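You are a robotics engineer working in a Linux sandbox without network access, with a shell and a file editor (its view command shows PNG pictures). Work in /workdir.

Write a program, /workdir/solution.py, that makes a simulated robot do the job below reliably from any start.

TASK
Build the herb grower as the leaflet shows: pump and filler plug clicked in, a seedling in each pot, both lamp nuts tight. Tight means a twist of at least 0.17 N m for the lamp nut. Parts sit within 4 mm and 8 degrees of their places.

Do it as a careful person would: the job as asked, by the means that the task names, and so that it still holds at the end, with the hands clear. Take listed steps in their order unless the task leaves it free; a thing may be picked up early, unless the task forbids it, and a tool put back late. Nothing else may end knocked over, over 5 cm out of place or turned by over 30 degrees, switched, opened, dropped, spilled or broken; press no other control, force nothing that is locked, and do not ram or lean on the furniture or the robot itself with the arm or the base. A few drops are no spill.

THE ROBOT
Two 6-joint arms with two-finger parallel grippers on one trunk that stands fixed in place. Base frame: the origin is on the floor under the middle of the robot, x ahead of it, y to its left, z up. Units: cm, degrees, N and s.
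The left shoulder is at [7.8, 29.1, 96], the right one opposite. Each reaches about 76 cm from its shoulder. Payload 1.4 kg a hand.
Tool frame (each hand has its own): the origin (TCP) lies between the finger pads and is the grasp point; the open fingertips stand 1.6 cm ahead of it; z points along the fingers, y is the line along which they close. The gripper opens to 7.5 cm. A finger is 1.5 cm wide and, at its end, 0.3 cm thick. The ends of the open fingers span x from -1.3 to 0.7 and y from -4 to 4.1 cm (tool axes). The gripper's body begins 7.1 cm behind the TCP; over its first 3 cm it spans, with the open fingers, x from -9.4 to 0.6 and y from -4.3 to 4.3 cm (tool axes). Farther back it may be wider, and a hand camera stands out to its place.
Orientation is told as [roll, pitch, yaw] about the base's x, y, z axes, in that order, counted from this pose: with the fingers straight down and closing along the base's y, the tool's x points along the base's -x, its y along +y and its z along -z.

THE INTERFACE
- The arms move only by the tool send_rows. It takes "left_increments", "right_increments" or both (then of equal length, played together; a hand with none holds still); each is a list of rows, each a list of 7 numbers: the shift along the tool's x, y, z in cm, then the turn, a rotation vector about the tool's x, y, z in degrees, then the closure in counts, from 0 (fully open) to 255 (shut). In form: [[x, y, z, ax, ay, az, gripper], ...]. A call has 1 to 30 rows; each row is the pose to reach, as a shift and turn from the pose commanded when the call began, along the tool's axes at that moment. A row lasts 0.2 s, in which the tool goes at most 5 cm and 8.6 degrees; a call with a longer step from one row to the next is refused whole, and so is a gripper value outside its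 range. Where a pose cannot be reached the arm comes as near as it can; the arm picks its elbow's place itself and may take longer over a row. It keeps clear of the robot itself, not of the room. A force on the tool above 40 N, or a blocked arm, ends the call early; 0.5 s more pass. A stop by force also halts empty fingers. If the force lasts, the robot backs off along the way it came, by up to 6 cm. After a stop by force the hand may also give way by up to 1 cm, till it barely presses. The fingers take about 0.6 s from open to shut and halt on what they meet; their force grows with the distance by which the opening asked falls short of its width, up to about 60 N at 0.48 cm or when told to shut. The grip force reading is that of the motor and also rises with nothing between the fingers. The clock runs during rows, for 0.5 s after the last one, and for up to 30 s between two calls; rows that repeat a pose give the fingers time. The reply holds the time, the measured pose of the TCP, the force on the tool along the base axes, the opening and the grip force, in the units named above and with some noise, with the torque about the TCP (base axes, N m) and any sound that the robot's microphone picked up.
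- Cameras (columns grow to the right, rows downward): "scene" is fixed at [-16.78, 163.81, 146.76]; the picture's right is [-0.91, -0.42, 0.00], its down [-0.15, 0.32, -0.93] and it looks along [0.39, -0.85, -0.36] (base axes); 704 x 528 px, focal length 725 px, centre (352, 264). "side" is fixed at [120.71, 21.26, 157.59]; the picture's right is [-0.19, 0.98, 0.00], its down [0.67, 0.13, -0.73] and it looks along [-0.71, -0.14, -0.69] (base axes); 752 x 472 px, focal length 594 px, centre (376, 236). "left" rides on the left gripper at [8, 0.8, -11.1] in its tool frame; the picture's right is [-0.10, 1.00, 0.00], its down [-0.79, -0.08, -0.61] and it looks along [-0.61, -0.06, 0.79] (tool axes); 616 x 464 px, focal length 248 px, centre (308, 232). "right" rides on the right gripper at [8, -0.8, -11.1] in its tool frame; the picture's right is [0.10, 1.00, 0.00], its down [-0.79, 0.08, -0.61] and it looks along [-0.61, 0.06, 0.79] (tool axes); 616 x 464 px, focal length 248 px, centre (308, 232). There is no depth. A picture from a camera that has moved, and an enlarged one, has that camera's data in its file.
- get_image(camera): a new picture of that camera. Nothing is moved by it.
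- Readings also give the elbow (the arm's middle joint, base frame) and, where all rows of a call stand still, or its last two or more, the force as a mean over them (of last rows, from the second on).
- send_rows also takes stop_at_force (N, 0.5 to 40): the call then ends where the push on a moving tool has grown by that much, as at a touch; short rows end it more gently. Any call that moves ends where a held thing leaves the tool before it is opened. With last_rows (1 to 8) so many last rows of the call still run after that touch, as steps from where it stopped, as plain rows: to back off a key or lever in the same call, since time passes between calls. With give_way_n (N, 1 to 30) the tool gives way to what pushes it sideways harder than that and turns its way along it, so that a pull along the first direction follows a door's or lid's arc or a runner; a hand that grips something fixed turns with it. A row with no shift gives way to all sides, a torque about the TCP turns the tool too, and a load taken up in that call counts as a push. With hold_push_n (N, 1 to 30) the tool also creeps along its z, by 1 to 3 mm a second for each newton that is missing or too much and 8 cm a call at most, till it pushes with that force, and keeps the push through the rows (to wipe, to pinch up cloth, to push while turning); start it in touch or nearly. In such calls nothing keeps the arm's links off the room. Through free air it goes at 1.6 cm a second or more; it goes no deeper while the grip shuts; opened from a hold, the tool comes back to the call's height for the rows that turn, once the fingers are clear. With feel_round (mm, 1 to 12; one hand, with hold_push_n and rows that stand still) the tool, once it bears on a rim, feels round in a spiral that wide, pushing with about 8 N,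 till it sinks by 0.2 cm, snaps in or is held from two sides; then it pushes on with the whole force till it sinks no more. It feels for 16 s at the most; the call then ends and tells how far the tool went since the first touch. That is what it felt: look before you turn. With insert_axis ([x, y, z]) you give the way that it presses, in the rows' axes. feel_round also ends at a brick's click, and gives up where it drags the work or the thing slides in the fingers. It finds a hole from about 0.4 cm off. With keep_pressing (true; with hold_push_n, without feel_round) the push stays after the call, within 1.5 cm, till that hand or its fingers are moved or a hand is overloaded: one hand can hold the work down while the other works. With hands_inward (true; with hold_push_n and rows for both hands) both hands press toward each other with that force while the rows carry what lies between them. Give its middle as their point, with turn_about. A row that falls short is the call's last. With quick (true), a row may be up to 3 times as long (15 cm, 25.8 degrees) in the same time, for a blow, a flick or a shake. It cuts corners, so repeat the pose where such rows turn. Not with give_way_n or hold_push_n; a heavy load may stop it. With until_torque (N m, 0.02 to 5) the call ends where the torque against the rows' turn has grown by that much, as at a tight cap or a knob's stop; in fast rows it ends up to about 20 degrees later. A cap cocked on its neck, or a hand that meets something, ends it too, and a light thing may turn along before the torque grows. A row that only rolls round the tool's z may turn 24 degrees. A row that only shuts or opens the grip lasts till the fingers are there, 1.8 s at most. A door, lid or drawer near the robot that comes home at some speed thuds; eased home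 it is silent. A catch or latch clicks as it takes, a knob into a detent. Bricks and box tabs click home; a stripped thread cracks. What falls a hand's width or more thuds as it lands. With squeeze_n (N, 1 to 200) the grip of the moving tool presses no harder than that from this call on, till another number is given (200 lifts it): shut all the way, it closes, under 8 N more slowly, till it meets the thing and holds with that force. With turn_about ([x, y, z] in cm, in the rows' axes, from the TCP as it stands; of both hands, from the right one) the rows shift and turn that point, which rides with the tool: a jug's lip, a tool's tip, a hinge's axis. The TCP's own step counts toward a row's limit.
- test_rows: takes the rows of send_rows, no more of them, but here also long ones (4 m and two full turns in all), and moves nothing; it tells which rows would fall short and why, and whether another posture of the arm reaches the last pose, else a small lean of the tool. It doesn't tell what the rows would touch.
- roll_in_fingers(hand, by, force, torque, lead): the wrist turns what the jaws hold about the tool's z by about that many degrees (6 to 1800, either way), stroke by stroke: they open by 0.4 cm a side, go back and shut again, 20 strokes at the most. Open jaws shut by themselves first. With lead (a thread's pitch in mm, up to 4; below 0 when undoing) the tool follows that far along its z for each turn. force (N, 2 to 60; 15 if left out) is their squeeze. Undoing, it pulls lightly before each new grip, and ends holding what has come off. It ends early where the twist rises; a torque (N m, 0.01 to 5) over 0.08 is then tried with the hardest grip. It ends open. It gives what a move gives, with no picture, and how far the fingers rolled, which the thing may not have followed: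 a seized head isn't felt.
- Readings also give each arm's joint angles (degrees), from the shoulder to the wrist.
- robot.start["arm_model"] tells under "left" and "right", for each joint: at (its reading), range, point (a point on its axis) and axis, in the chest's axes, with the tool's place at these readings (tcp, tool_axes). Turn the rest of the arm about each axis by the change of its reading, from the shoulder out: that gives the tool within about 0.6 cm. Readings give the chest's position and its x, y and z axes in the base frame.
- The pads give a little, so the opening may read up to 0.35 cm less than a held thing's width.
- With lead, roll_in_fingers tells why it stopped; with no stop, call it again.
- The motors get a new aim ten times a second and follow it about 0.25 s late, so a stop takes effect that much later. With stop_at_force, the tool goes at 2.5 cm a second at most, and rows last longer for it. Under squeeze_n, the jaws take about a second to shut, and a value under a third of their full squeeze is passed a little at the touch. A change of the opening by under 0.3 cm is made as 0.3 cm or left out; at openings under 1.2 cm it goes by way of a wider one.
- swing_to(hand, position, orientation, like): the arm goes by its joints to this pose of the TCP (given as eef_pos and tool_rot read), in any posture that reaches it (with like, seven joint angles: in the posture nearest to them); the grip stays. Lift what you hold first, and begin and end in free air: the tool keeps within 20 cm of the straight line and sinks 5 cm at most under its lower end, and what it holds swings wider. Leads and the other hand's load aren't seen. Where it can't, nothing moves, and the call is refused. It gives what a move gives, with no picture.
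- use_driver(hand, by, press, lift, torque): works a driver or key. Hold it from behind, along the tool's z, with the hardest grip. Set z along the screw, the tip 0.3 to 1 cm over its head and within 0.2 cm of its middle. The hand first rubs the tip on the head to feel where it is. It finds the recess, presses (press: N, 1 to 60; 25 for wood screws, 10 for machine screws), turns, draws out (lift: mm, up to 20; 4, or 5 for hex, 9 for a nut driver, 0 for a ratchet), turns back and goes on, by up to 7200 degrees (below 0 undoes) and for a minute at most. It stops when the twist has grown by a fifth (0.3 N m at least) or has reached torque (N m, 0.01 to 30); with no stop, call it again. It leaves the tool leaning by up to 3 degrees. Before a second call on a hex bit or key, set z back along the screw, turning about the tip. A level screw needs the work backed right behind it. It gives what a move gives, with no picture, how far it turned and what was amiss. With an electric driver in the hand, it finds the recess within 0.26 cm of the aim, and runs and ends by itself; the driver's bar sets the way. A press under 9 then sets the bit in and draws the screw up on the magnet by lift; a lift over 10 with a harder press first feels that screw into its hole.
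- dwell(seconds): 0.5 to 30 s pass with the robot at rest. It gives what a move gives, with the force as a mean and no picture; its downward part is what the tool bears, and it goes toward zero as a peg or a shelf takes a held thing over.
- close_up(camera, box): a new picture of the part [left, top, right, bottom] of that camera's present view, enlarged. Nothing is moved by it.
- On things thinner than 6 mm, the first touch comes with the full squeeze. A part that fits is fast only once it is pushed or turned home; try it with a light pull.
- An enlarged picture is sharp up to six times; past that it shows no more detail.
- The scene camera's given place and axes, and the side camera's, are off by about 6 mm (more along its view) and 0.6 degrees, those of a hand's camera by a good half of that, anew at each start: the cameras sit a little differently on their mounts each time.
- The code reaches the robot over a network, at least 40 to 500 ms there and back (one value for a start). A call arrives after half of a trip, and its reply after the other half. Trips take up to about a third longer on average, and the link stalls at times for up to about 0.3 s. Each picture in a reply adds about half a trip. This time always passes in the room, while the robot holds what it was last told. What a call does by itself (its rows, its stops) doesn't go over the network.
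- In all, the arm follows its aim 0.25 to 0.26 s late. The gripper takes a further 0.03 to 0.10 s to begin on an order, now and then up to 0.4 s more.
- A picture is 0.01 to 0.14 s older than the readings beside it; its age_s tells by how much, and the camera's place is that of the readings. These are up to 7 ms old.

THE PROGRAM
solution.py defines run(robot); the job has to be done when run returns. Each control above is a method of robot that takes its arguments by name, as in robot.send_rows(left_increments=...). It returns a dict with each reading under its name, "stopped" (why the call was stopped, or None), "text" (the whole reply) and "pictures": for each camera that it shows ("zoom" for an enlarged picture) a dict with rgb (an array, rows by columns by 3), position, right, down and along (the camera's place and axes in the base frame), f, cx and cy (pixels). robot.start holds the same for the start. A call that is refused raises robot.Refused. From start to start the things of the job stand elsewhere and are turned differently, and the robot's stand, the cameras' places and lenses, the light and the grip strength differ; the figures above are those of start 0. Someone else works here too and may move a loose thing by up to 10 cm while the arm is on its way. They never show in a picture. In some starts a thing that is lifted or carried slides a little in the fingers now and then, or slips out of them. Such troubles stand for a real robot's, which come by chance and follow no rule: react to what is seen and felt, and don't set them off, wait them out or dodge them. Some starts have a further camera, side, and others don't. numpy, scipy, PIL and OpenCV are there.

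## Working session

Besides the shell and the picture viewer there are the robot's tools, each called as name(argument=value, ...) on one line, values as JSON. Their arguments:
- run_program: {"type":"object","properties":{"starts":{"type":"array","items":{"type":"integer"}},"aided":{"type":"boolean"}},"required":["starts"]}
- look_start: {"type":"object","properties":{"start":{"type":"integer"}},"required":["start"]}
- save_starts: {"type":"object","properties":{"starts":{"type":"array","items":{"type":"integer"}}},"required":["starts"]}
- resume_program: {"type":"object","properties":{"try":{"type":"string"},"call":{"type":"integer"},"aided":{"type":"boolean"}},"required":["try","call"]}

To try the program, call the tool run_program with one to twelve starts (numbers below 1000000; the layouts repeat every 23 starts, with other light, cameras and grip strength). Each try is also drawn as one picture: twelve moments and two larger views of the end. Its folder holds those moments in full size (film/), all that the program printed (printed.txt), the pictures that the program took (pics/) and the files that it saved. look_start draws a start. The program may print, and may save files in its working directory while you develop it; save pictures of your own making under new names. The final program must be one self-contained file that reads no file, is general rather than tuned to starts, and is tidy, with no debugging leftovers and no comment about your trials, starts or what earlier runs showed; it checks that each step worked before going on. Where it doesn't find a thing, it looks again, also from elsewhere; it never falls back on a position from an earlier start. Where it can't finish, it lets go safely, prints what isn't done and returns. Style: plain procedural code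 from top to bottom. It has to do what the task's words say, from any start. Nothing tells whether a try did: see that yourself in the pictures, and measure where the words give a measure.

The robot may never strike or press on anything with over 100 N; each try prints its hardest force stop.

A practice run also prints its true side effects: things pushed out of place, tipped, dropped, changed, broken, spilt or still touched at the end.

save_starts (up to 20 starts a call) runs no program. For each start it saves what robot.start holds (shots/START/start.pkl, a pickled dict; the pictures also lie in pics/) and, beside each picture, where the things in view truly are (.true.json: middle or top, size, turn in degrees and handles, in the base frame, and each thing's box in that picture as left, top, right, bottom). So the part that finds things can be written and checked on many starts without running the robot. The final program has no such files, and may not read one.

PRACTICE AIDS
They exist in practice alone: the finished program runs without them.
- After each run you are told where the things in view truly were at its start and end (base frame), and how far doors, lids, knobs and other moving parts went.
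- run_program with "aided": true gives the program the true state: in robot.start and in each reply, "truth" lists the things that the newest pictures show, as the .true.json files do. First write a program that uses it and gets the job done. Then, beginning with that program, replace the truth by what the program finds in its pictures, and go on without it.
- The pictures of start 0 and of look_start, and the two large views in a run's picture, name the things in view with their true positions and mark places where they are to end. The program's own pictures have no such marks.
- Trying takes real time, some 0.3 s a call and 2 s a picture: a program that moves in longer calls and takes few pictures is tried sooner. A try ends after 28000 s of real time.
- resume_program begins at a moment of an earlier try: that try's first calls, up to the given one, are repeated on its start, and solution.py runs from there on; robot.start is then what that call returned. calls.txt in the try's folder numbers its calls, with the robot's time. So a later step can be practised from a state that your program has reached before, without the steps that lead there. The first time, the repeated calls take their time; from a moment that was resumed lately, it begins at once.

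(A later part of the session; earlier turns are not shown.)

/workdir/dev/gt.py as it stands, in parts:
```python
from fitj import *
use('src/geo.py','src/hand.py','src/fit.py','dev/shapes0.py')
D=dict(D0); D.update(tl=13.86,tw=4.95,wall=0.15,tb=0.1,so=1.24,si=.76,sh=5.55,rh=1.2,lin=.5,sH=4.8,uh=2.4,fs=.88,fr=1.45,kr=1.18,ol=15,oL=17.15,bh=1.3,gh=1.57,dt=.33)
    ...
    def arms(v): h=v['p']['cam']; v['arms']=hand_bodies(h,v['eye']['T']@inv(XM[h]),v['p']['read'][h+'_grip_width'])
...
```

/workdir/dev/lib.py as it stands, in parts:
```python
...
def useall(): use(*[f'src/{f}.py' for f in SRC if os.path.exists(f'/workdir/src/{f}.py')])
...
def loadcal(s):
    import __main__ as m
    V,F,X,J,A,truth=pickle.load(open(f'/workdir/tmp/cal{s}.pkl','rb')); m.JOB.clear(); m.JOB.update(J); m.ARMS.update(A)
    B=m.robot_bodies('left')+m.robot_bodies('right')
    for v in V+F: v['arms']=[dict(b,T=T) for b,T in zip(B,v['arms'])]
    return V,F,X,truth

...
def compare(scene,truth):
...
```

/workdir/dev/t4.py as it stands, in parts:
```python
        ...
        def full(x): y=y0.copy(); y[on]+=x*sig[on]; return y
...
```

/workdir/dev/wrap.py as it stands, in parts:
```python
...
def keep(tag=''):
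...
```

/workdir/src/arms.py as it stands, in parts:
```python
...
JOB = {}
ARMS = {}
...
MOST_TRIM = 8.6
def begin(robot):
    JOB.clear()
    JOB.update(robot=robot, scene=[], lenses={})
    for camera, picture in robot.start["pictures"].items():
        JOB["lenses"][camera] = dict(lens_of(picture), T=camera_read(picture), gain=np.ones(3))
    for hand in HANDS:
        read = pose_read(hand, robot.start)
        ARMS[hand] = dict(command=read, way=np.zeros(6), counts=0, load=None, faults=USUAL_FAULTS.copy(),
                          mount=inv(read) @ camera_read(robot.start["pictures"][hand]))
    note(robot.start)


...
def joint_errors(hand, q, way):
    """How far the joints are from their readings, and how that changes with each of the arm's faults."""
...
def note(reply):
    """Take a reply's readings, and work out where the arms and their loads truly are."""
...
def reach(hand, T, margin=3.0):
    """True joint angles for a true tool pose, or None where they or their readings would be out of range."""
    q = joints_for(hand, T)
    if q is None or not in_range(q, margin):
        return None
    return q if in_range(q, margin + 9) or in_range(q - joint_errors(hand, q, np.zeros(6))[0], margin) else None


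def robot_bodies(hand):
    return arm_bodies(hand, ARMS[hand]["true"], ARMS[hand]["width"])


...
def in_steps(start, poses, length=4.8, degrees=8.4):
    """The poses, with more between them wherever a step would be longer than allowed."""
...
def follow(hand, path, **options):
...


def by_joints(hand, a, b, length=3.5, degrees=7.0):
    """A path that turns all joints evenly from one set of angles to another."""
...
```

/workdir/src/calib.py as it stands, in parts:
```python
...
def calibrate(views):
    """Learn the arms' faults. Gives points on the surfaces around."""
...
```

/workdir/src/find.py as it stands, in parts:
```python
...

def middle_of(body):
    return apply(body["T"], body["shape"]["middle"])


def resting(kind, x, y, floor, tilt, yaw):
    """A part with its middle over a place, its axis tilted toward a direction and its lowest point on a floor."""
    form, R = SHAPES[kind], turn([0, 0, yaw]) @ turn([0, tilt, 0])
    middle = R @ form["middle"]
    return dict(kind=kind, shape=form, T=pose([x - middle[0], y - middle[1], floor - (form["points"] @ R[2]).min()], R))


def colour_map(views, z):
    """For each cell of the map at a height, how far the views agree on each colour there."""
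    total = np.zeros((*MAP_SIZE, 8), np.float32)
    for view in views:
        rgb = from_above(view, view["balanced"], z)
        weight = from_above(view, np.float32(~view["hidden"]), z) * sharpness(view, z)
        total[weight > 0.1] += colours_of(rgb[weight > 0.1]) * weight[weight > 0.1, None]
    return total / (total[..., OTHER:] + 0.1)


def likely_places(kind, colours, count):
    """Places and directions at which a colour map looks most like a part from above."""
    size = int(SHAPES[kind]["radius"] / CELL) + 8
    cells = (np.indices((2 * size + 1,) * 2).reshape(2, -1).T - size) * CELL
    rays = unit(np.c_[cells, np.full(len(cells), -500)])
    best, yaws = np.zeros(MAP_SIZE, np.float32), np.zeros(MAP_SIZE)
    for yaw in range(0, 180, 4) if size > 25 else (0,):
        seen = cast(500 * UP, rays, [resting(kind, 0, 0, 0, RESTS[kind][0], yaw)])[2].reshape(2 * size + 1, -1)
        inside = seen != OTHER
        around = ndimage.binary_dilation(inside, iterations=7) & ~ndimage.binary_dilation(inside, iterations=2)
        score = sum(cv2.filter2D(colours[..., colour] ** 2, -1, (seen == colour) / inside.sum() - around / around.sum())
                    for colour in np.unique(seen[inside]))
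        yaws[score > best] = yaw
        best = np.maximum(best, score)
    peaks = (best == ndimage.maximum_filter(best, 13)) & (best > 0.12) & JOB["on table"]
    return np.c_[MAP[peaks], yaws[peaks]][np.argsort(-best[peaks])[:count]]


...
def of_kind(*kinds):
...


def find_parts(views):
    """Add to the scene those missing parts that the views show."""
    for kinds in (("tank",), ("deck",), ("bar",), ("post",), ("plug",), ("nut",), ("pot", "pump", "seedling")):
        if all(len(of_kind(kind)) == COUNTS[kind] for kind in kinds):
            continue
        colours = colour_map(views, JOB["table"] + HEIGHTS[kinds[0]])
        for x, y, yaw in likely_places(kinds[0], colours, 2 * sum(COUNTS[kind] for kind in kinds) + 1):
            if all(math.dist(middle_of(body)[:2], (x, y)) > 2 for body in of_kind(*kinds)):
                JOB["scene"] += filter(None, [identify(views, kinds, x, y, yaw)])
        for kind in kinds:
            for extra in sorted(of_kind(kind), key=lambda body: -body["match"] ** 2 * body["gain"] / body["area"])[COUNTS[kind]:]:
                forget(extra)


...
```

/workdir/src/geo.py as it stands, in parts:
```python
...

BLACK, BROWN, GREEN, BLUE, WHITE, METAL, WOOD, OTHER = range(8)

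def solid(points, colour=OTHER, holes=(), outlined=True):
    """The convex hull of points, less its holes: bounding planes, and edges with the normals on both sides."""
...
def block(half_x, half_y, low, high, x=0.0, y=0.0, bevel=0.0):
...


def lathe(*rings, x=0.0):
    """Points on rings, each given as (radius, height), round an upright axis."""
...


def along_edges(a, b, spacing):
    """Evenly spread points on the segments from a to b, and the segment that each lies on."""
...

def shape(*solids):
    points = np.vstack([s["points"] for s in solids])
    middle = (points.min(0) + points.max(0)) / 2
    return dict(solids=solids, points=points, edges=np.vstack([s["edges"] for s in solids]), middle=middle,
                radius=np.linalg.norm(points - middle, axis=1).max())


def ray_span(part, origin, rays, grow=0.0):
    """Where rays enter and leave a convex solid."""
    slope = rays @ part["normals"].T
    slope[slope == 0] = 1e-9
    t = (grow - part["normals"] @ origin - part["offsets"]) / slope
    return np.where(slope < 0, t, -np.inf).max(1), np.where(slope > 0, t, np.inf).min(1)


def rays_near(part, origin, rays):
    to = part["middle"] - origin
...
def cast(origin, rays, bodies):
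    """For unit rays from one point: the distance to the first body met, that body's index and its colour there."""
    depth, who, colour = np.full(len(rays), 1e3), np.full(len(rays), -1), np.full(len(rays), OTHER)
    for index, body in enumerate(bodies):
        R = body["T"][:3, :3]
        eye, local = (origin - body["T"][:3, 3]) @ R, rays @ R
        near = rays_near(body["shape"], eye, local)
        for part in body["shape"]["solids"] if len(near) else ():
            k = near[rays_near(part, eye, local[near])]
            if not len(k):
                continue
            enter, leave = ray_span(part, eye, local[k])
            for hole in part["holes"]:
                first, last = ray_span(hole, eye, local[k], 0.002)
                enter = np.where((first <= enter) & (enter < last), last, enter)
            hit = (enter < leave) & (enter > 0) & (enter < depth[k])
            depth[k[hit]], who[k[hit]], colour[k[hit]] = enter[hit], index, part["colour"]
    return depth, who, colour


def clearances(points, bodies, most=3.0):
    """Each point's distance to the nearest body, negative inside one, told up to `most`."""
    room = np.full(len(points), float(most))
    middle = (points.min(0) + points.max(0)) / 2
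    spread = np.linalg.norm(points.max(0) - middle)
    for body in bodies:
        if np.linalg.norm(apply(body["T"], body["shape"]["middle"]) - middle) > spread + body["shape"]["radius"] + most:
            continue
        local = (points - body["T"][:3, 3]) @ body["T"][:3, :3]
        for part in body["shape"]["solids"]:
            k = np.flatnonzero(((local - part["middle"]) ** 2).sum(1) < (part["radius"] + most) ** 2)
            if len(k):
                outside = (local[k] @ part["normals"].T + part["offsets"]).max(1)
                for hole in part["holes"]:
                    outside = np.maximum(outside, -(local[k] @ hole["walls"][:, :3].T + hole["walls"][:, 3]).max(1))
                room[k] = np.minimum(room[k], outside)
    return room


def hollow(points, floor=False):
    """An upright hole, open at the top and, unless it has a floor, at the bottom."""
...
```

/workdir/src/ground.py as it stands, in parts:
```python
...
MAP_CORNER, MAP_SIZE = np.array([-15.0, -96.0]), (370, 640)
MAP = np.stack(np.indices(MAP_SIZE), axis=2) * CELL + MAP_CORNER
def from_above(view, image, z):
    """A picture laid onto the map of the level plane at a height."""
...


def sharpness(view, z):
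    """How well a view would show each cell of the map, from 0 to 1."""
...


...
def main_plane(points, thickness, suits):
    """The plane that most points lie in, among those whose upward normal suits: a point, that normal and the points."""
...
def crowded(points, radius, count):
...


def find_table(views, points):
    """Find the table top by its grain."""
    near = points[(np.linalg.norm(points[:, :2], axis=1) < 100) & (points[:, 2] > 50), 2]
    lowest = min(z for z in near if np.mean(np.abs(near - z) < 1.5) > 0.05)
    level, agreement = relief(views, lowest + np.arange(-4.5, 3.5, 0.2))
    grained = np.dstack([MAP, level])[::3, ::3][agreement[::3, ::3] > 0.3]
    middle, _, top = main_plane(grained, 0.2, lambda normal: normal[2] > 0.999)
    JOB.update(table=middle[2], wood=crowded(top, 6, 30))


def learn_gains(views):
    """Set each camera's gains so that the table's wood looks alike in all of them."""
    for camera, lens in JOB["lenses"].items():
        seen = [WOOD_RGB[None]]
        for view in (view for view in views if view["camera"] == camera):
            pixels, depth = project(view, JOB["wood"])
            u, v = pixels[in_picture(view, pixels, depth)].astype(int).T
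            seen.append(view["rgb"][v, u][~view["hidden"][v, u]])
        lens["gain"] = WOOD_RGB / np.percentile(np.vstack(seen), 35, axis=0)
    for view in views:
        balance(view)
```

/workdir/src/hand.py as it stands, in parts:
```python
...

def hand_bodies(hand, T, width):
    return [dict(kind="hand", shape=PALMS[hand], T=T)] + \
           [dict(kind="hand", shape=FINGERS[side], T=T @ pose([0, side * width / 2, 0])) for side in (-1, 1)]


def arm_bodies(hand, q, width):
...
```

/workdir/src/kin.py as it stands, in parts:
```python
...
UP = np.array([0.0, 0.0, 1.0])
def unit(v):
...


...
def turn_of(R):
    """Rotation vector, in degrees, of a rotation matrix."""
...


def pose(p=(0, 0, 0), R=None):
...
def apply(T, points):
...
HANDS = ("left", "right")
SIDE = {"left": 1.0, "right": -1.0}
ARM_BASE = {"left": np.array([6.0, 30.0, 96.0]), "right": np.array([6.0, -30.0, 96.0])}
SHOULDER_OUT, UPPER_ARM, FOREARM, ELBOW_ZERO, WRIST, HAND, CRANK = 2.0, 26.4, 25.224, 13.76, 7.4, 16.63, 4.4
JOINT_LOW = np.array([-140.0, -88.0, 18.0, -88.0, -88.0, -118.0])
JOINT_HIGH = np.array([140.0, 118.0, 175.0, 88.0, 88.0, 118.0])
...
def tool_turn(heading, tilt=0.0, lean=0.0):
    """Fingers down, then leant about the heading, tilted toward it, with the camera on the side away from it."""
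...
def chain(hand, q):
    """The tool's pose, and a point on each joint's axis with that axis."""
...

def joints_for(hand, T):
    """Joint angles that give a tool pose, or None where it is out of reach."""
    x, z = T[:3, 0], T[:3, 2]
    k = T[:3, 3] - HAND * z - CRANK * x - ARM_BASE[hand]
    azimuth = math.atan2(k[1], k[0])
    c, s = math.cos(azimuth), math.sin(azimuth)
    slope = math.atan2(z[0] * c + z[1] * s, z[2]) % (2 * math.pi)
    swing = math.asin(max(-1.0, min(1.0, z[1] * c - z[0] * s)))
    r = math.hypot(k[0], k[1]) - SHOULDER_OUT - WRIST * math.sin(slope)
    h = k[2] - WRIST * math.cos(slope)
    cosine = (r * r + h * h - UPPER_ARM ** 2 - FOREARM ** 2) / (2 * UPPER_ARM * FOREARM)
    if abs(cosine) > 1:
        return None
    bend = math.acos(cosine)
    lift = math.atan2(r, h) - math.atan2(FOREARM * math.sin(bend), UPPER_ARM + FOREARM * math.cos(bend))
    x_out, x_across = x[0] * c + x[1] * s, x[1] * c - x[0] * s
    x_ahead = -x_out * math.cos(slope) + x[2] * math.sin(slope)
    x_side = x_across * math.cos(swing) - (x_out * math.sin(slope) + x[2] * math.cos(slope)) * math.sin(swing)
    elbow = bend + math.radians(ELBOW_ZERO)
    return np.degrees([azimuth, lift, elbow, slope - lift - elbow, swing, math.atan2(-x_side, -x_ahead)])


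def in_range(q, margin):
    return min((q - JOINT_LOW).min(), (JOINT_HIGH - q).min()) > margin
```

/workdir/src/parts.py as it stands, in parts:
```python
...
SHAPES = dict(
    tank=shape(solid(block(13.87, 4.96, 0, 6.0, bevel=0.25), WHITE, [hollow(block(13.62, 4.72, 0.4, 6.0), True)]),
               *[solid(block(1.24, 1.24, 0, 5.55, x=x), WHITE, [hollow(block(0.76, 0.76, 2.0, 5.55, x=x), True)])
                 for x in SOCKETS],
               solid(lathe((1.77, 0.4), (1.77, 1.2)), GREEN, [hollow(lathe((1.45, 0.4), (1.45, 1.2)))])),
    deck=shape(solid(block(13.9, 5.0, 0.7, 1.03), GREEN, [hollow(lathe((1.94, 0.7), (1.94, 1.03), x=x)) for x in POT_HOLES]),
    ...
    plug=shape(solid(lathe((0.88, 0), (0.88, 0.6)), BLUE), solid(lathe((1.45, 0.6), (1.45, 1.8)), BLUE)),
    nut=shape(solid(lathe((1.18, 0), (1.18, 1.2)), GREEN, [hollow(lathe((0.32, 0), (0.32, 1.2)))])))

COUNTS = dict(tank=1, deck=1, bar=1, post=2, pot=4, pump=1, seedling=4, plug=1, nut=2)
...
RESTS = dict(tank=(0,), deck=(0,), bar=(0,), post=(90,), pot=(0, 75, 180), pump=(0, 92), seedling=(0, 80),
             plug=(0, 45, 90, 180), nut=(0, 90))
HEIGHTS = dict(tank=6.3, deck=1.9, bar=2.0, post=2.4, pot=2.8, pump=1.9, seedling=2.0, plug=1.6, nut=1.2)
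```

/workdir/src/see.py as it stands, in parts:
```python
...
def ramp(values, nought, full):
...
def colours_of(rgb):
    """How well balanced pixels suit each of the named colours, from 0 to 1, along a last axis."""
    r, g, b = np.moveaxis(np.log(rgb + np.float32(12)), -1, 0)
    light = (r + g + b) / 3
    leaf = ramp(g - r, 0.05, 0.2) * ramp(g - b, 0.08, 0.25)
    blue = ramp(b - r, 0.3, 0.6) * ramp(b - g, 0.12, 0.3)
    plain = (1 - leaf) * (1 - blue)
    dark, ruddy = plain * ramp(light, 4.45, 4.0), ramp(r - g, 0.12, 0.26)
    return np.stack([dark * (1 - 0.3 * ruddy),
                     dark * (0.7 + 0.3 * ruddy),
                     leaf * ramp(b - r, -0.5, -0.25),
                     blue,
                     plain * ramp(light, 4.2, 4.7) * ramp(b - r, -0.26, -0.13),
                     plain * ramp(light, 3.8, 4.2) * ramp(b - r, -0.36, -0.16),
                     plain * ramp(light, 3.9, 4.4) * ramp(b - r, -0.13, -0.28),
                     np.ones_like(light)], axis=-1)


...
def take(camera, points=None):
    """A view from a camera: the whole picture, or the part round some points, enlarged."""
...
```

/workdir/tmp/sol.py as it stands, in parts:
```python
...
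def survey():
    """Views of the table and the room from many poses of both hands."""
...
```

View /workdir/tmp/g.png

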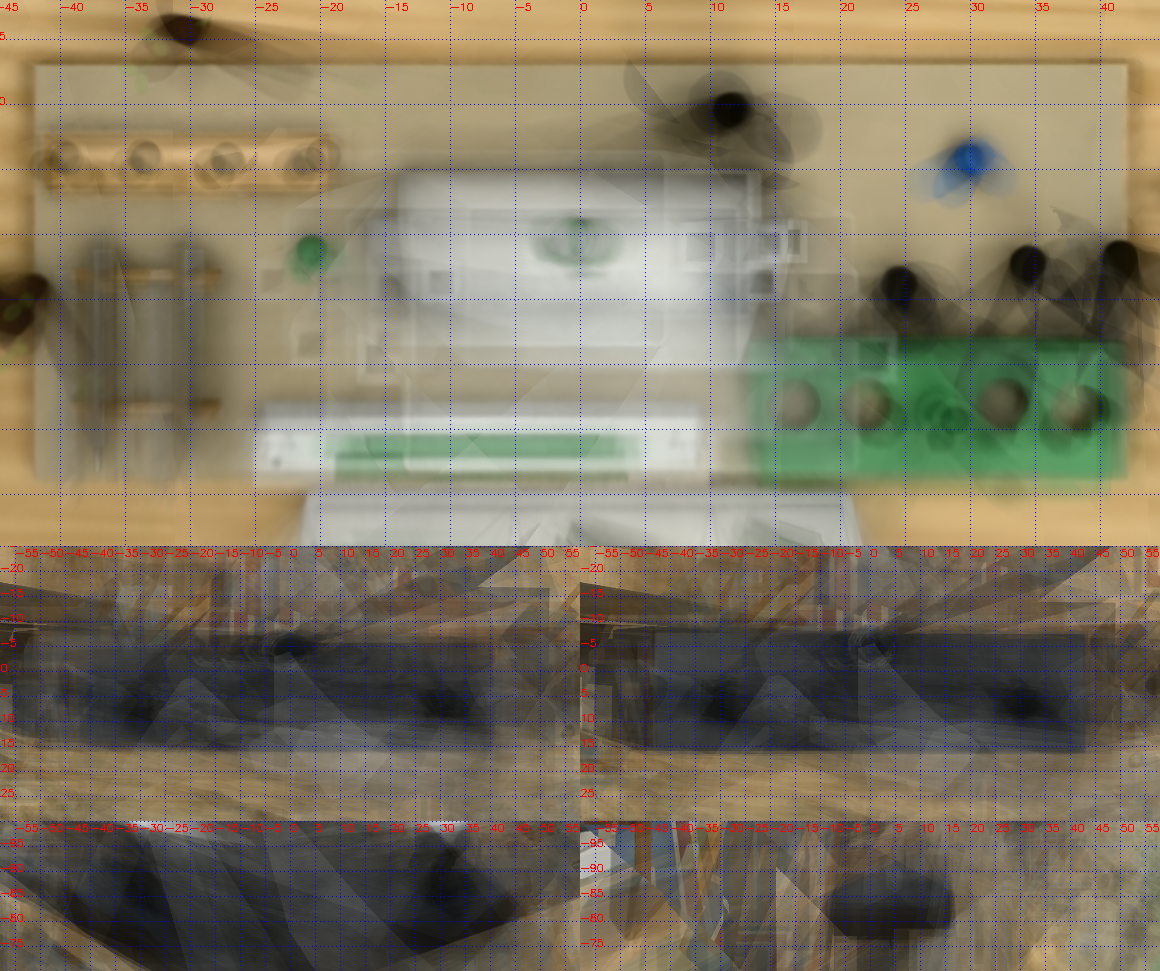

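```bash
cd /workdir && python - <<'E'
s=open('src/kin.py').read()
a=s.index('def joints_for')
s=s[:a]+'''def joints_for(hand, T):
    """Joint angles that give a tool pose, or each of many. They are not numbers where it is out of reach."""
    x, z = T[..., :3, 0].T, T[..., :3, 2].T
    k = (T[..., :3, 3] - ARM_BASE[hand]).T - HAND * z - CRANK * x
    azimuth = np.arctan2(k[1], k[0])
    c, s = np.cos(azimuth), np.sin(azimuth)
    slope = np.arctan2(z[0] * c + z[1] * s, z[2]) % (2 * math.pi)
    swing = np.arcsin((z[1] * c - z[0] * s) * 0.999999)
    r, h = np.hypot(k[0], k[1]) - SHOULDER_OUT - WRIST * np.sin(slope), k[2] - WRIST * np.cos(slope)
    cosine = (r * r + h * h - UPPER_ARM ** 2 - FOREARM ** 2) / (2 * UPPER_ARM * FOREARM)
    bend = np.arccos(np.where(np.abs(cosine) < 1, cosine, np.nan))
    lift = np.arctan2(r, h) - np.arctan2(FOREARM * np.sin(bend), UPPER_ARM + FOREARM * np.cos(bend))
    x_out, x_across = x[0] * c + x[1] * s, x[1] * c - x[0] * s
    x_ahead = -x_out * np.cos(slope) + x[2] * np.sin(slope)
    x_side = x_across * np.cos(swing) - (x_out * np.sin(slope) + x[2] * np.cos(slope)) * np.sin(swing)
    elbow = bend + math.radians(ELBOW_ZERO)
    return np.degrees([azimuth, lift, elbow, slope - lift - elbow, swing, np.arctan2(-x_side, -x_ahead)]).T


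def leeway(q):
    """How far each joint is from the nearer end of its range."""
    return np.nan_to_num(np.minimum(q - JOINT_LOW, JOINT_HIGH - q), nan=-99)
'''
open('src/kin.py','w').write(s)
s=open('src/arms.py').read()
a=s.index('    if q is None or not in_range'); b=s.index('def robot_bodies')
s=s[:a]+'''    least = leeway(q).min()
    if margin < least < margin + MOST_TRIM:
        least = leeway(q - joint_errors(hand, q, np.zeros(6))[0]).min()
    return q if least > margin else None


'''+s[b:]
s=s.replace('scene=[], lenses={})','scene=[dict(kind="trunk", shape=TRUNK, T=pose())], lenses={})')
open('src/arms.py','w').write(s)
s=open('src/hand.py').read()
s=s.replace('''

def hand_bodies''','''TRUNK = shape(solid(block(12, 42, 78, 86, x=4), BLACK), solid(block(8, 8, 0, 78, x=2), BLACK))


def hand_bodies''')
open('src/hand.py','w').write(s)
s=open('src/geo.py').read()
s=s.replace('WOOD, OTHER = range(8)','WOOD, CARD, OTHER = range(9)')
a=s.index('def shape('); b=s.index('def ray_span')
s=s[:a]+'''def shape(*solids):
    """Solids joined into one, with a skin of points along their edges."""
    points, frame, edges = [np.vstack([s[name] for s in solids]) for name in ("points", "frame", "edges")]
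    middle = (points.min(0) + points.max(0)) / 2
    radius = np.linalg.norm(points - middle, axis=1).max()
    spacing = 0.35 + radius / 20
    skin = np.vstack([points, along_edges(frame[:, 0], frame[:, 1], spacing)[0]])
    skin = skin[np.unique(np.round(1.5 * skin / spacing), axis=0, return_index=True)[1]]
    return dict(solids=solids, points=points, edges=edges, skin=skin, middle=middle, radius=radius)


def middle_of(body):
    return apply(body["T"], body["shape"]["middle"])


'''+s[b:]
s=s.replace('np.linalg.norm(apply(body["T"], body["shape"]["middle"]) - middle)','math.dist(middle_of(body), middle)')
open('src/geo.py','w').write(s)
s=open('src/see.py').read()
s=s.replace('''                     plain * ramp(light, 3.9, 4.4) * ramp(b - r, -0.13, -0.28),
''','''                     beige * (0.6 + 0.4 * warm),
                     beige * (1 - 0.4 * warm),
''').replace('''    return np.stack([dark''','''    beige, warm = plain * ramp(light, 3.9, 4.3) * ramp(b - r, -0.13, -0.28), ramp(r - g, 0.11, 0.16)
    return np.stack([dark''')
open('src/see.py','w').write(s)
s=open('src/find.py').read()
a=s.index('def middle_of'); b=s.index('def resting'); s=s[:a]+s[b:]
s=s.replace('(*MAP_SIZE, 8)','(*MAP_SIZE, OTHER + 1)')
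s=s.replace('''def find_parts(views):
    """Add to the scene those missing parts that the views show."""
    for kinds in (("tank",), ("deck",), ("bar",), ("post",), ("plug",), ("nut",), ("pot", "pump", "seedling")):
''','''def find_parts(views, groups=LOOK_ALIKES):
    """Add to the scene those missing parts that the views show."""
    for kinds in groups:
''')
s=s.replace('''        for x, y, yaw in likely_places(kinds[0], colours, 2 * sum(COUNTS[kind] for kind in kinds) + 1):
            if all(math.dist(middle_of(body)[:2], (x, y)) > 2 for body in of_kind(*kinds)):
''','''        for x, y, yaw in likely_places(kinds[0], colours, 2 * sum(COUNTS[kind] - len(of_kind(kind)) for kind in kinds) + 1):
            if all(math.dist(middle_of(body)[:2], (x, y)) > body["shape"]["radius"] / 2 for body in of_kind(*kinds)):
''')
s=s.replace('''    return np.c_[MAP[peaks], yaws[peaks]][np.argsort(-best[peaks])[:count]]
''','''    places = np.c_[MAP[peaks], yaws[peaks]][np.argsort(-best[peaks])]
    known = cast(5000 * UP, unit(places * [1, 1, 0] + (JOB["table"] - 5000) * UP), JOB["scene"])[2]
    return places[~np.isin(known, MISTAKEN[SHAPES[kind]["solids"][0]["colour"]])][:count]
''')
s=s.replace('''def resting''','''# Kinds that are looked for together, and the colours of known things on which a part's colour can't be made out.
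LOOK_ALIKES = (("tank",), ("deck",), ("bar",), ("mat",), ("plug",), ("nut",), ("pot", "pump", "seedling"), ("post",), ("rack",), ("stick",))
MISTAKEN = {BLACK: (BLACK, BROWN), GREEN: (GREEN,), BLUE: (BLUE,), WHITE: (WHITE,), METAL: (WHITE, METAL, GREEN), WOOD: (WOOD,), CARD: ()}


def resting''',1)
open('src/find.py','w').write(s)
s=open('src/geo.py').read().replace('np.full(len(rays), 1e3)','np.full(len(rays), 1e4)'); open('src/geo.py','w').write(s)
s=open('src/parts.py').read()
s=s.replace('''(0.32, 1.2)))])))
''','''(0.32, 1.2)))])),
    mat=shape(solid(block(42, 16, 0, 0.9), CARD)),
    rack=shape(solid(block(11.2, 2.2, 0, 1.5), WOOD, [hollow(lathe((1.35, 0), (1.35, 1.5), x=x)) for x in (-9, -3, 3, 9)])),
    stick=shape(solid(block(5.5, 0.4, 0, 0.8), WOOD)))
''')
s=s.replace('nut=2)','nut=2, mat=1, rack=1, stick=2)').replace('nut=(0, 90))','nut=(0, 90), mat=(0,), rack=(0,), stick=(0,))').replace('nut=1.2)','nut=1.2, mat=0.9, rack=2.2, stick=1.4)')
open('src/parts.py','w').write(s)
s=open('src/ground.py').read()
s=s.replace('''    JOB.update(table=middle[2], wood=crowded(top, 6, 30))
''','''    JOB.update(table=middle[2], wood=crowded(top, 6, 30))
    rim = cv2.boxPoints(cv2.minAreaRect(np.float32(JOB["wood"][:, :2])))
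    table = dict(kind="table", shape=shape(solid([(x, y, middle[2] - d) for x, y in rim for d in (0, 3)], WOOD)), T=pose())
    JOB["on table"] = clearances(np.dstack([MAP, np.full(MAP_SIZE, middle[2])]).reshape(-1, 3), [table], 5).reshape(MAP_SIZE) < 4
    return table


def find_board(points, table):
    """The board that holds the leaflet: the largest steep face over the table, with what stands behind it."""
    over = clearances(points * [1, 1, 0] + JOB["table"] * UP, [table]) < 1
    middle, normal, face = main_plane(points[over & (points[:, 2] > JOB["table"] + 3)], 0.3, lambda normal: normal[2] < 0.8)
    along = unit(np.cross(UP, normal))
    rising = np.cross(normal, along) / np.cross(normal, along)[2]
    ends = (face - middle) @ along
    corners = np.array([middle + end * along + (z - middle[2]) * rising
                        for end in (ends.min() - 2.5, ends.max() + 2.5) for z in (JOB["table"], face[:, 2].max() + 4)])
    return dict(kind="board", shape=shape(solid(np.vstack([corners, corners - 15 * normal * [1, 1, 0]]), WHITE)), T=pose())
''')
open('src/ground.py','w').write(s)
E
cat > src/plan.py <<'E'


# ---------------------------------------------------------------- keeping clear of things

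class Trouble(Exception):
    """A step that didn't go as it should."""


def world_for(hand, *but):
    """What an arm has to keep clear of: the scene and the other arm, less its own load and some bodies."""
    bodies = [body for body in JOB["scene"] if all(body is not other for other in (ARMS[hand]["load"], *but))]
    skin = np.vstack([apply(body["T"], body["shape"]["skin"]) for body in bodies])
    return dict(bodies=bodies, skin=skin, other=robot_bodies(other_of(hand)))


def other_of(hand):
    return HANDS[hand == "left"]


def room_of(movers, world, most=2.5):
    """The least distance from some bodies to a world, told up to `most`."""
    points = np.vstack([apply(body["T"], body["shape"]["skin"]) for body in movers])
    near = world["skin"][np.all((world["skin"] > points.min(0) - most) & (world["skin"] < points.max(0) + most), axis=1)]
    least = clearances(points, world["bodies"], most).min()
    return min(least, clearances(near, movers, most).min()) if len(near) and least > 0 else least


def room_at(hand, q, width, world, carried=None, most=2.5):
    """How clear of a world an arm is, with a body and its place in the tool's frame if it carries one."""
    arm = arm_bodies(hand, q, width)
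    load = [dict(carried[0], T=arm[0]["T"] @ carried[1])] if carried else []
    least = room_of(arm[:3] + arm[5:] + load, world, most)
    if least > 0:
        points = np.vstack([apply(body["T"], body["shape"]["skin"][::3]) for body in arm + load])
        least = min(least, room_of(arm[4:5], world, most), clearances(points, world["other"], most + 5).min() - 5)
    return least


def raised(q, by):
    return np.clip(q + [0, -by, 0, 0.7 * by, 0, 0], np.minimum(q, JOINT_LOW + 8), np.maximum(q, JOINT_HIGH - 8))


def route(hand, goal):
    """A clear path of joint angles from where an arm is to a goal, or None."""
    arm, world = ARMS[hand], world_for(hand)
    carried = arm["load"] and (arm["load"], arm["grasp"])
    ends = [arm["true"], goal]
    places = [chain(hand, q)[0][:3, 3] for q in ends]
    rooms = [room_at(hand, q, arm["width"], world, carried) for q in ends]
    chance = np.random.default_rng(1)
    detours = [[]] + [[raised(ends[0], a), raised(goal, b)] for a, b in sorted(itertools.product((0, 6, 14, 26), repeat=2), key=sum)[1:]]
    for spread in np.linspace(0.2, 1, 60):
        detours.append([np.clip(raised(q, 25 * spread) + chance.normal(0, 15 * spread, 6), JOINT_LOW + 12, JOINT_HIGH - 12) for q in ends])

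    def clear(q):
        place = chain(hand, q)[0][:3, 3]
        needed = min(2.0, *(0.7 * room - 0.1 + 0.2 * math.dist(place, end) for room, end in zip(rooms, places)))
        return room_at(hand, q, arm["width"], world, carried) > needed
    for detour in detours:
        legs = [(a, b) for a, b in zip([ends[0]] + detour, detour + [goal]) if np.any(a != b)]
        if all(map(clear, chance.permutation([q for a, b in legs for q in by_joints(hand, a, b, 1.5, 5)]))):
            return [q for a, b in legs for q in by_joints(hand, a, b)] + [goal]
    return None


def line(hand, A, B, length=1.0, degrees=6.0):
    """Joint angles along the straight way from one tool pose to another, or None where it leaves the arm's reach."""
    path = [reach(hand, T, 1.0) for T in in_steps(A, [B], length, degrees)]
    return None if any(q is None for q in path) else path


def strain(q):
    """A cost for joints that are near the ends of their ranges, endless beyond them."""
    spare = leeway(q)
    return np.where(spare.min(-1) > 3, (ramp(spare, np.array([10, 10, 30, 15, 15, 15]), 0) ** 2).sum(-1) * 4, np.inf)


def viewpoints(hand, point, distance, toward):
    """Joint angles from which a hand's camera has a free view of a point, from as near a direction as may be."""
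    arm, world = ARMS[hand], world_for(hand)
    turns = np.array([tool_turn(*angles) for angles in
                      itertools.product(range(-180, 180, 15), range(-40, 61, 10), (-30, -15, 0, 15, 30))])
    poses = np.tile(np.eye(4), (len(turns), 1, 1))
    sight = turns @ unit([-0.3, 0, 1])
    poses[:, :3, :3], poses[:, :3, 3] = turns, point - distance * sight - turns @ arm["mount"][:3, 3]
    q = joints_for(hand, poses)
    cost = strain(q) + 8 * sight @ unit(toward) + np.abs(np.nan_to_num(q) - arm["true"]).max(1) / 150
    for i in np.argsort(cost)[:min(150, np.isfinite(cost).sum())]:
        free = cast(point - distance * sight[i], sight[i:i + 1], world["bodies"] + world["other"])[0][0] > distance - 3.5
        if free and reach(hand, poses[i]) is not None and \
                room_at(hand, q[i], arm["width"], world, arm["load"] and (arm["load"], arm["grasp"])) > 2:
            yield q[i]


def go(hand, goal):
    path = route(hand, goal)
    if path is None:
        raise Trouble("no clear way for the %s arm" % hand)
    stopped = follow(hand, path)
    if stopped:
        raise Trouble(stopped)


def park(hand):
    """Take an arm up and to its own side."""
    if abs(ARMS[hand]["true"] - parked(hand)).max() > 5:
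        go(hand, parked(hand))


def parked(hand):
    return np.array([35 * SIDE[hand], -15, 100, 60, 0, 0])


def nearer_hand(point):
    return HANDS[int(point[1] < 0)]


def aim(hand, point, distance, toward=UP):
    """Bring a hand's camera to where it sees a point. Tells whether that could be done."""
    for q in itertools.islice(viewpoints(hand, point, distance, toward), 3):
        path = route(hand, q)
        if path:
            return not follow(hand, path)
    return False
E
cat > src/job.py <<'E'


# ---------------------------------------------------------------- getting to know the table

def find_ground(views):
    points = calibrate(views)
    note(JOB["reply"])
    table = find_table(views, points)
    JOB["scene"] = of_kind("trunk") + [table, find_board(points, table)]
    learn_gains(views)


def get_to_know():
    """Learn the arms' faults and find everything, by a look round and then closer looks all about the tank."""
    views = survey()
    find_ground(views)
    find_parts(views, [("tank",)])
    tank = of_kind("tank")[0]["T"]
    JOB["scene"].append(dict(kind="unknown", shape=shape(solid(block(60, 25, 0, 7))), T=tank))
    spots = apply(tank, [(x, 9 * (-1) ** i, 7) for i, x in enumerate(np.linspace(-45, 45, 14))])
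    for spot in spots:
        hand = nearer_hand(spot)
        park(other_of(hand))
        if aim(hand, spot, 22):
            views.append(take(hand))
    find_ground(views)
    find_parts(views)
    return views
E
cat > dev/s3.py <<'E'

def run(robot):
    begin(robot)
    V=get_to_know()
    V+=[take(c) for c in JOB['lenses'] if c not in HANDS]
    for h in HANDS: park(h)
    keep()
    print({k:len(of_kind(k)) for k in COUNTS if len(of_kind(k))!=COUNTS[k]})
E
cat > dev/t8.py <<'E'
from lib import *
useall()
for s in sys.argv[1:]:
    V,F,X,truth=loadcal(s); t=time.time(); tb=find_table(V,X); JOB['scene']=[dict(kind="trunk", shape=TRUNK, T=pose()),tb,find_board(X,tb)]; learn_gains(V+F)
    find_parts(V); print('start',s,'t',round(time.time()-t),{k:len(of_kind(k)) for k in COUNTS if len(of_kind(k))!=COUNTS[k]})
    pairs=compare(JOB['scene'],truth)
    for b in of_kind('mat','rack','stick'): print('  ',b['kind'],b['T'][:3,3]-of_kind('tank')[0]['T'][:3,3],turn_of(b['T']))
    t=time.time(); w=world_for('left')
    for i in range(100): r=room_at('left',joints_for('left',pose([50,40,80],tool_turn(0,30))),5,w)
    print(r,(time.time()-t)*10,'ms',len(w['skin']),[len(b['shape']['skin']) for b in w['other']])
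    t=time.time(); q=next(viewpoints('left',np.array([50,40,80]),22,UP)); print(q,time.time()-t); print(len(route('left',q)),time.time()-t)
E
export OMP_NUM_THREADS=1; (python dev/t8.py 0 3 > tmp/a.txt &  python dev/t8.py 14 12 > tmp/b.txt; wait); cat tmp/a.txt tmp/b.txt | grep -vE '^      .*(pot|nut|deck|bar|tank|plug|seedl|pump)' | cut -c1-150
```

```text
      38 16 6 mat 0 g83.3 s0.10 m0.31|
      42 14 6 mat 0 g73.6 s0.07 m0.26|
      31 14 6 mat 0 g-4.2 s-0.00 m0.25|
      65 4 6 post 90 g0.2 s0.09 m0.94| post 87 g-0.5 s-0.04 m0.94|
      65 -3 6 post 89 g0.6 s0.05 m0.74| post 91 g0.7 s0.05 m0.61|
      61 -18 6 post 90 g12.7 s0.56 m0.66| post 89 g11.7 s0.54 m0.54|
      61 -24 6 post 89 g11.8 s0.67 m0.75| post 90 g10.6 s0.61 m0.58|
      96 60 6 post 91 g6.6 s0.44 m0.35| post 88 g5.7 s0.34 m0.42|
      28 -1 6 rack 2 g12.1 s0.22 m0.37|
      31 20 6 rack 2 g1.4 s0.03 m0.18|
      31 24 6 rack 3 g2.8 s0.05 m0.17|
      32 -36 6 stick 6 g1.3 s0.17 m0.57|
      71 -52 6 stick 3 g1.7 s0.22 m0.30|
      65 -18 6 stick 3 g0.0 s0.00 m0.58|
      30 -16 6 stick 0 g3.1 s0.40 m0.22|
      31 -52 6 stick 4 g3.3 s0.33 m0.26|
start 0 t 47 {'mat': 0, 'rack': 0, 'stick': 1}
   stick [-20.55 -48.13   0.49] [-4.97 -5.77 89.43]
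0.4252827451265271 6.239607334136963 ms 4372 [311, 188, 188, 162, 156, 193]
[ -6.33  40.74  76.06  65.5   19.87 -83.26] 0.08197379112243652
16 0.14716839790344238
      95 50 6 mat 0 g-39.6 s-0.04 m0.29|
      77 50 6 mat 1 g-46.4 s-0.04 m0.21|
      89 49 6 mat 0 g-43.2 s-0.04 m0.26|
      70 -6 6 post 91 g0.4 s0.04 m0.68| post 87 g0.3 s0.04 m0.85|
      70 -13 6 post 89 g1.0 s0.06 m0.81| post 90 g0.8 s0.05 m0.78|
      66 -28 6 post 90 g11.0 s0.52 m0.67| post 86 g10.4 s0.54 m0.53|
      66 -34 6 post 90 g9.4 s0.44 m0.77| post 89 g8.2 s0.41 m0.61|
      55 -12 6 post 88 g-2.5 s-0.33 m0.15| post 88 g-2.8 s-0.31 m0.15|
      34 59 6 rack 1 g5.5 s0.12 m0.28|
      35 -1 6 rack 7 g10.1 s0.17 m0.24|
      35 -4 6 rack 6 g10.0 s0.16 m0.29|
      36 34 6 stick 13 g0.4 s0.05 m0.39|
      36 49 6 stick 18 g0.1 s0.02 m0.67|
      36 -46 6 stick 1 g0.8 s0.09 m0.68|
      36 -48 6 stick 9 g0.4 s0.04 m0.70|
      36 46 6 stick 17 g0.1 s0.01 m0.71|
start 3 t 47 {'mat': 0, 'rack': 0, 'stick': 0}
  TILT lamp nut [43.2, -28.5, 75.1] 31 111
-0.09099308309155929 1.5019536018371582 ms 4291 [311, 188, 188, 162, 156, 193]
[ -6.33  40.78  76.04  65.48  19.87 -83.27] 0.05626106262207031
16 0.09447169303894043
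      42 8 6 mat 0 g73.8 s0.08 m0.22|
      48 7 6 mat 0 g107.6 s0.12 m0.29|
      38 10 6 mat 0 g68.9 s0.07 m0.19|
      65 -1 6 post 89 g0.4 s0.16 m0.88| post 92 g-0.6 s-0.07 m0.75|
      61 -23 6 post 90 g10.3 s0.50 m0.71| post 86 g10.3 s0.55 m0.50|
      61 -29 6 post 90 g10.7 s0.54 m0.65| post 85 g10.5 s0.58 m0.55|
      92 64 6 post 90 g1.9 s0.16 m0.25| post 89 g1.7 s0.13 m0.28|
      58 0 6 post 87 g0.0 s0.00 m0.43| post 89 g-0.3 s-0.06 m0.27|
      48 -57 6 rack 2 g21.0 s0.31 m0.28|
      30 -16 6 rack 3 g10.0 s0.17 m0.26|
      57 -57 6 rack 2 g17.9 s0.28 m0.26|
      28 -17 6 stick 3 g2.7 s0.45 m0.35|
      51 -55 6 stick 12 g2.3 s0.25 m0.39|
      65 -23 6 stick 2 g-0.0 s-0.00 m0.49|
      56 -57 6 stick 2 g3.6 s0.37 m0.18|
      41 -58 6 stick 9 g2.1 s0.31 m0.29|
start 14 t 49 {'mat': 0, 'rack': 0, 'stick': 0}
0.3523354388165778 3.087937831878662 ms 4296 [311, 188, 188, 162, 156, 193]
[ -6.33  40.76  76.11  65.42  19.87 -83.27] 0.07882094383239746
15 0.12093949317932129
      37 9 6 mat 0 g90.0 s0.10 m0.26|
      34 10 6 mat 0 g60.1 s0.07 m0.21|
      34 13 6 mat 0 g76.7 s0.09 m0.25|
      65 -1 6 post 89 g0.5 s0.14 m0.95| post 92 g-0.2 s-0.02 m0.81|
      61 -23 6 post 90 g9.4 s0.49 m0.72| post 88 g8.8 s0.49 m0.55|
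      61 -29 6 post 90 g9.6 s0.45 m0.73| post 86 g9.5 s0.48 m0.47|
      92 64 6 post 90 g3.2 s0.24 m0.32| post 90 g3.1 s0.25 m0.30|
      70 -12 6 post 88 g-0.1 s-0.01 m0.49| post 93 g-0.5 s-0.04 m0.38|
      31 23 6 rack 3 g2.9 s0.05 m0.22|
      31 -57 6 rack 4 g13.6 s0.24 m0.21|
      47 -57 6 rack 1 g16.1 s0.26 m0.31|
      50 -56 6 stick 1 g2.1 s0.22 m0.27|
      32 40 6 stick 6 g0.2 s0.02 m0.72|
      45 -55 6 stick 3 g2.7 s0.26 m0.33|
      65 -23 6 stick 1 g0.0 s0.00 m0.61|
      33 -55 6 stick 3 g2.2 s0.22 m0.29|
start 12 t 44 {'seedling': 3, 'mat': 0, 'rack': 0, 'stick': 0}
  MISSING seedling plug [57.4, -37.9, 75.5] 80
0.5759583539843249 2.70416259765625 ms 4043 [311, 188, 188, 162, 156, 193]
[ -6.34  40.85  75.94  65.51  19.87 -83.26] 0.04701852798461914
15 0.0785665512084961
```

```bash
cd /workdir && python - <<'E'
s=open('src/geo.py').read().replace('WOOD, CARD, OTHER = range(9)','WOOD, OTHER = range(8)'); open('src/geo.py','w').write(s)
s=open('src/see.py').read()
s=s.replace('''                     beige * (0.6 + 0.4 * warm),
                     beige * (1 - 0.4 * warm),
''','''                     plain * ramp(light, 3.9, 4.3) * ramp(b - r, -0.13, -0.28),
''').replace('''    beige, warm = plain * ramp(light, 3.9, 4.3) * ramp(b - r, -0.13, -0.28), ramp(r - g, 0.11, 0.16)
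''','')
open('src/see.py','w').write(s)
s=open('src/parts.py').read()
a=s.index(',\n    mat=shape'); b=s.index('\nCOUNTS')
s=s[:a]+')\n'+s[b:]
s=s.replace(', mat=1, rack=1, stick=2','').replace(', mat=(0,), rack=(0,), stick=(0,)','').replace(', mat=0.9, rack=2.2, stick=1.4','')
open('src/parts.py','w').write(s)
s=open('src/find.py').read()
s=s.replace(' ("mat",),','').replace(', ("rack",), ("stick",)','').replace(', WOOD: (WOOD,), CARD: ()','')
open('src/find.py','w').write(s)
E
cat > dev/t14.py <<'E'
from lib import *
useall()
rows=[]
for s in sys.argv[1:]:
    V,F,X,truth=loadcal(s); learn_gains(V+F); r=[]
    for dz in (0.9,2.0):
        z=JOB['table']+dz
        W=[from_above(v,np.float32(~v['hidden']),z)*sharpness(v,z)**2*from_above(v,colours_of(v['balanced'])[...,WOOD].copy(),z) for v in V]
        w=sum(from_above(v,np.log(v['balanced']+12)@np.float32([1,-1,0]),z)*w for v,w in zip(V,W))/(sum(W)+1e-3)
        r.append(cv2.applyColorMap(np.uint8(np.clip(w/0.3*255,0,255)),cv2.COLORMAP_JET)[(60 if s=='5' else 130):310])
    rows.append(np.hstack(r))
cv2.imwrite('tmp/g.png',np.vstack(rows))
E
rm -f tmp/g.png; OMP_NUM_THREADS=1 python dev/t14.py 0 3 14 21 5
```

```text
(no output)
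```

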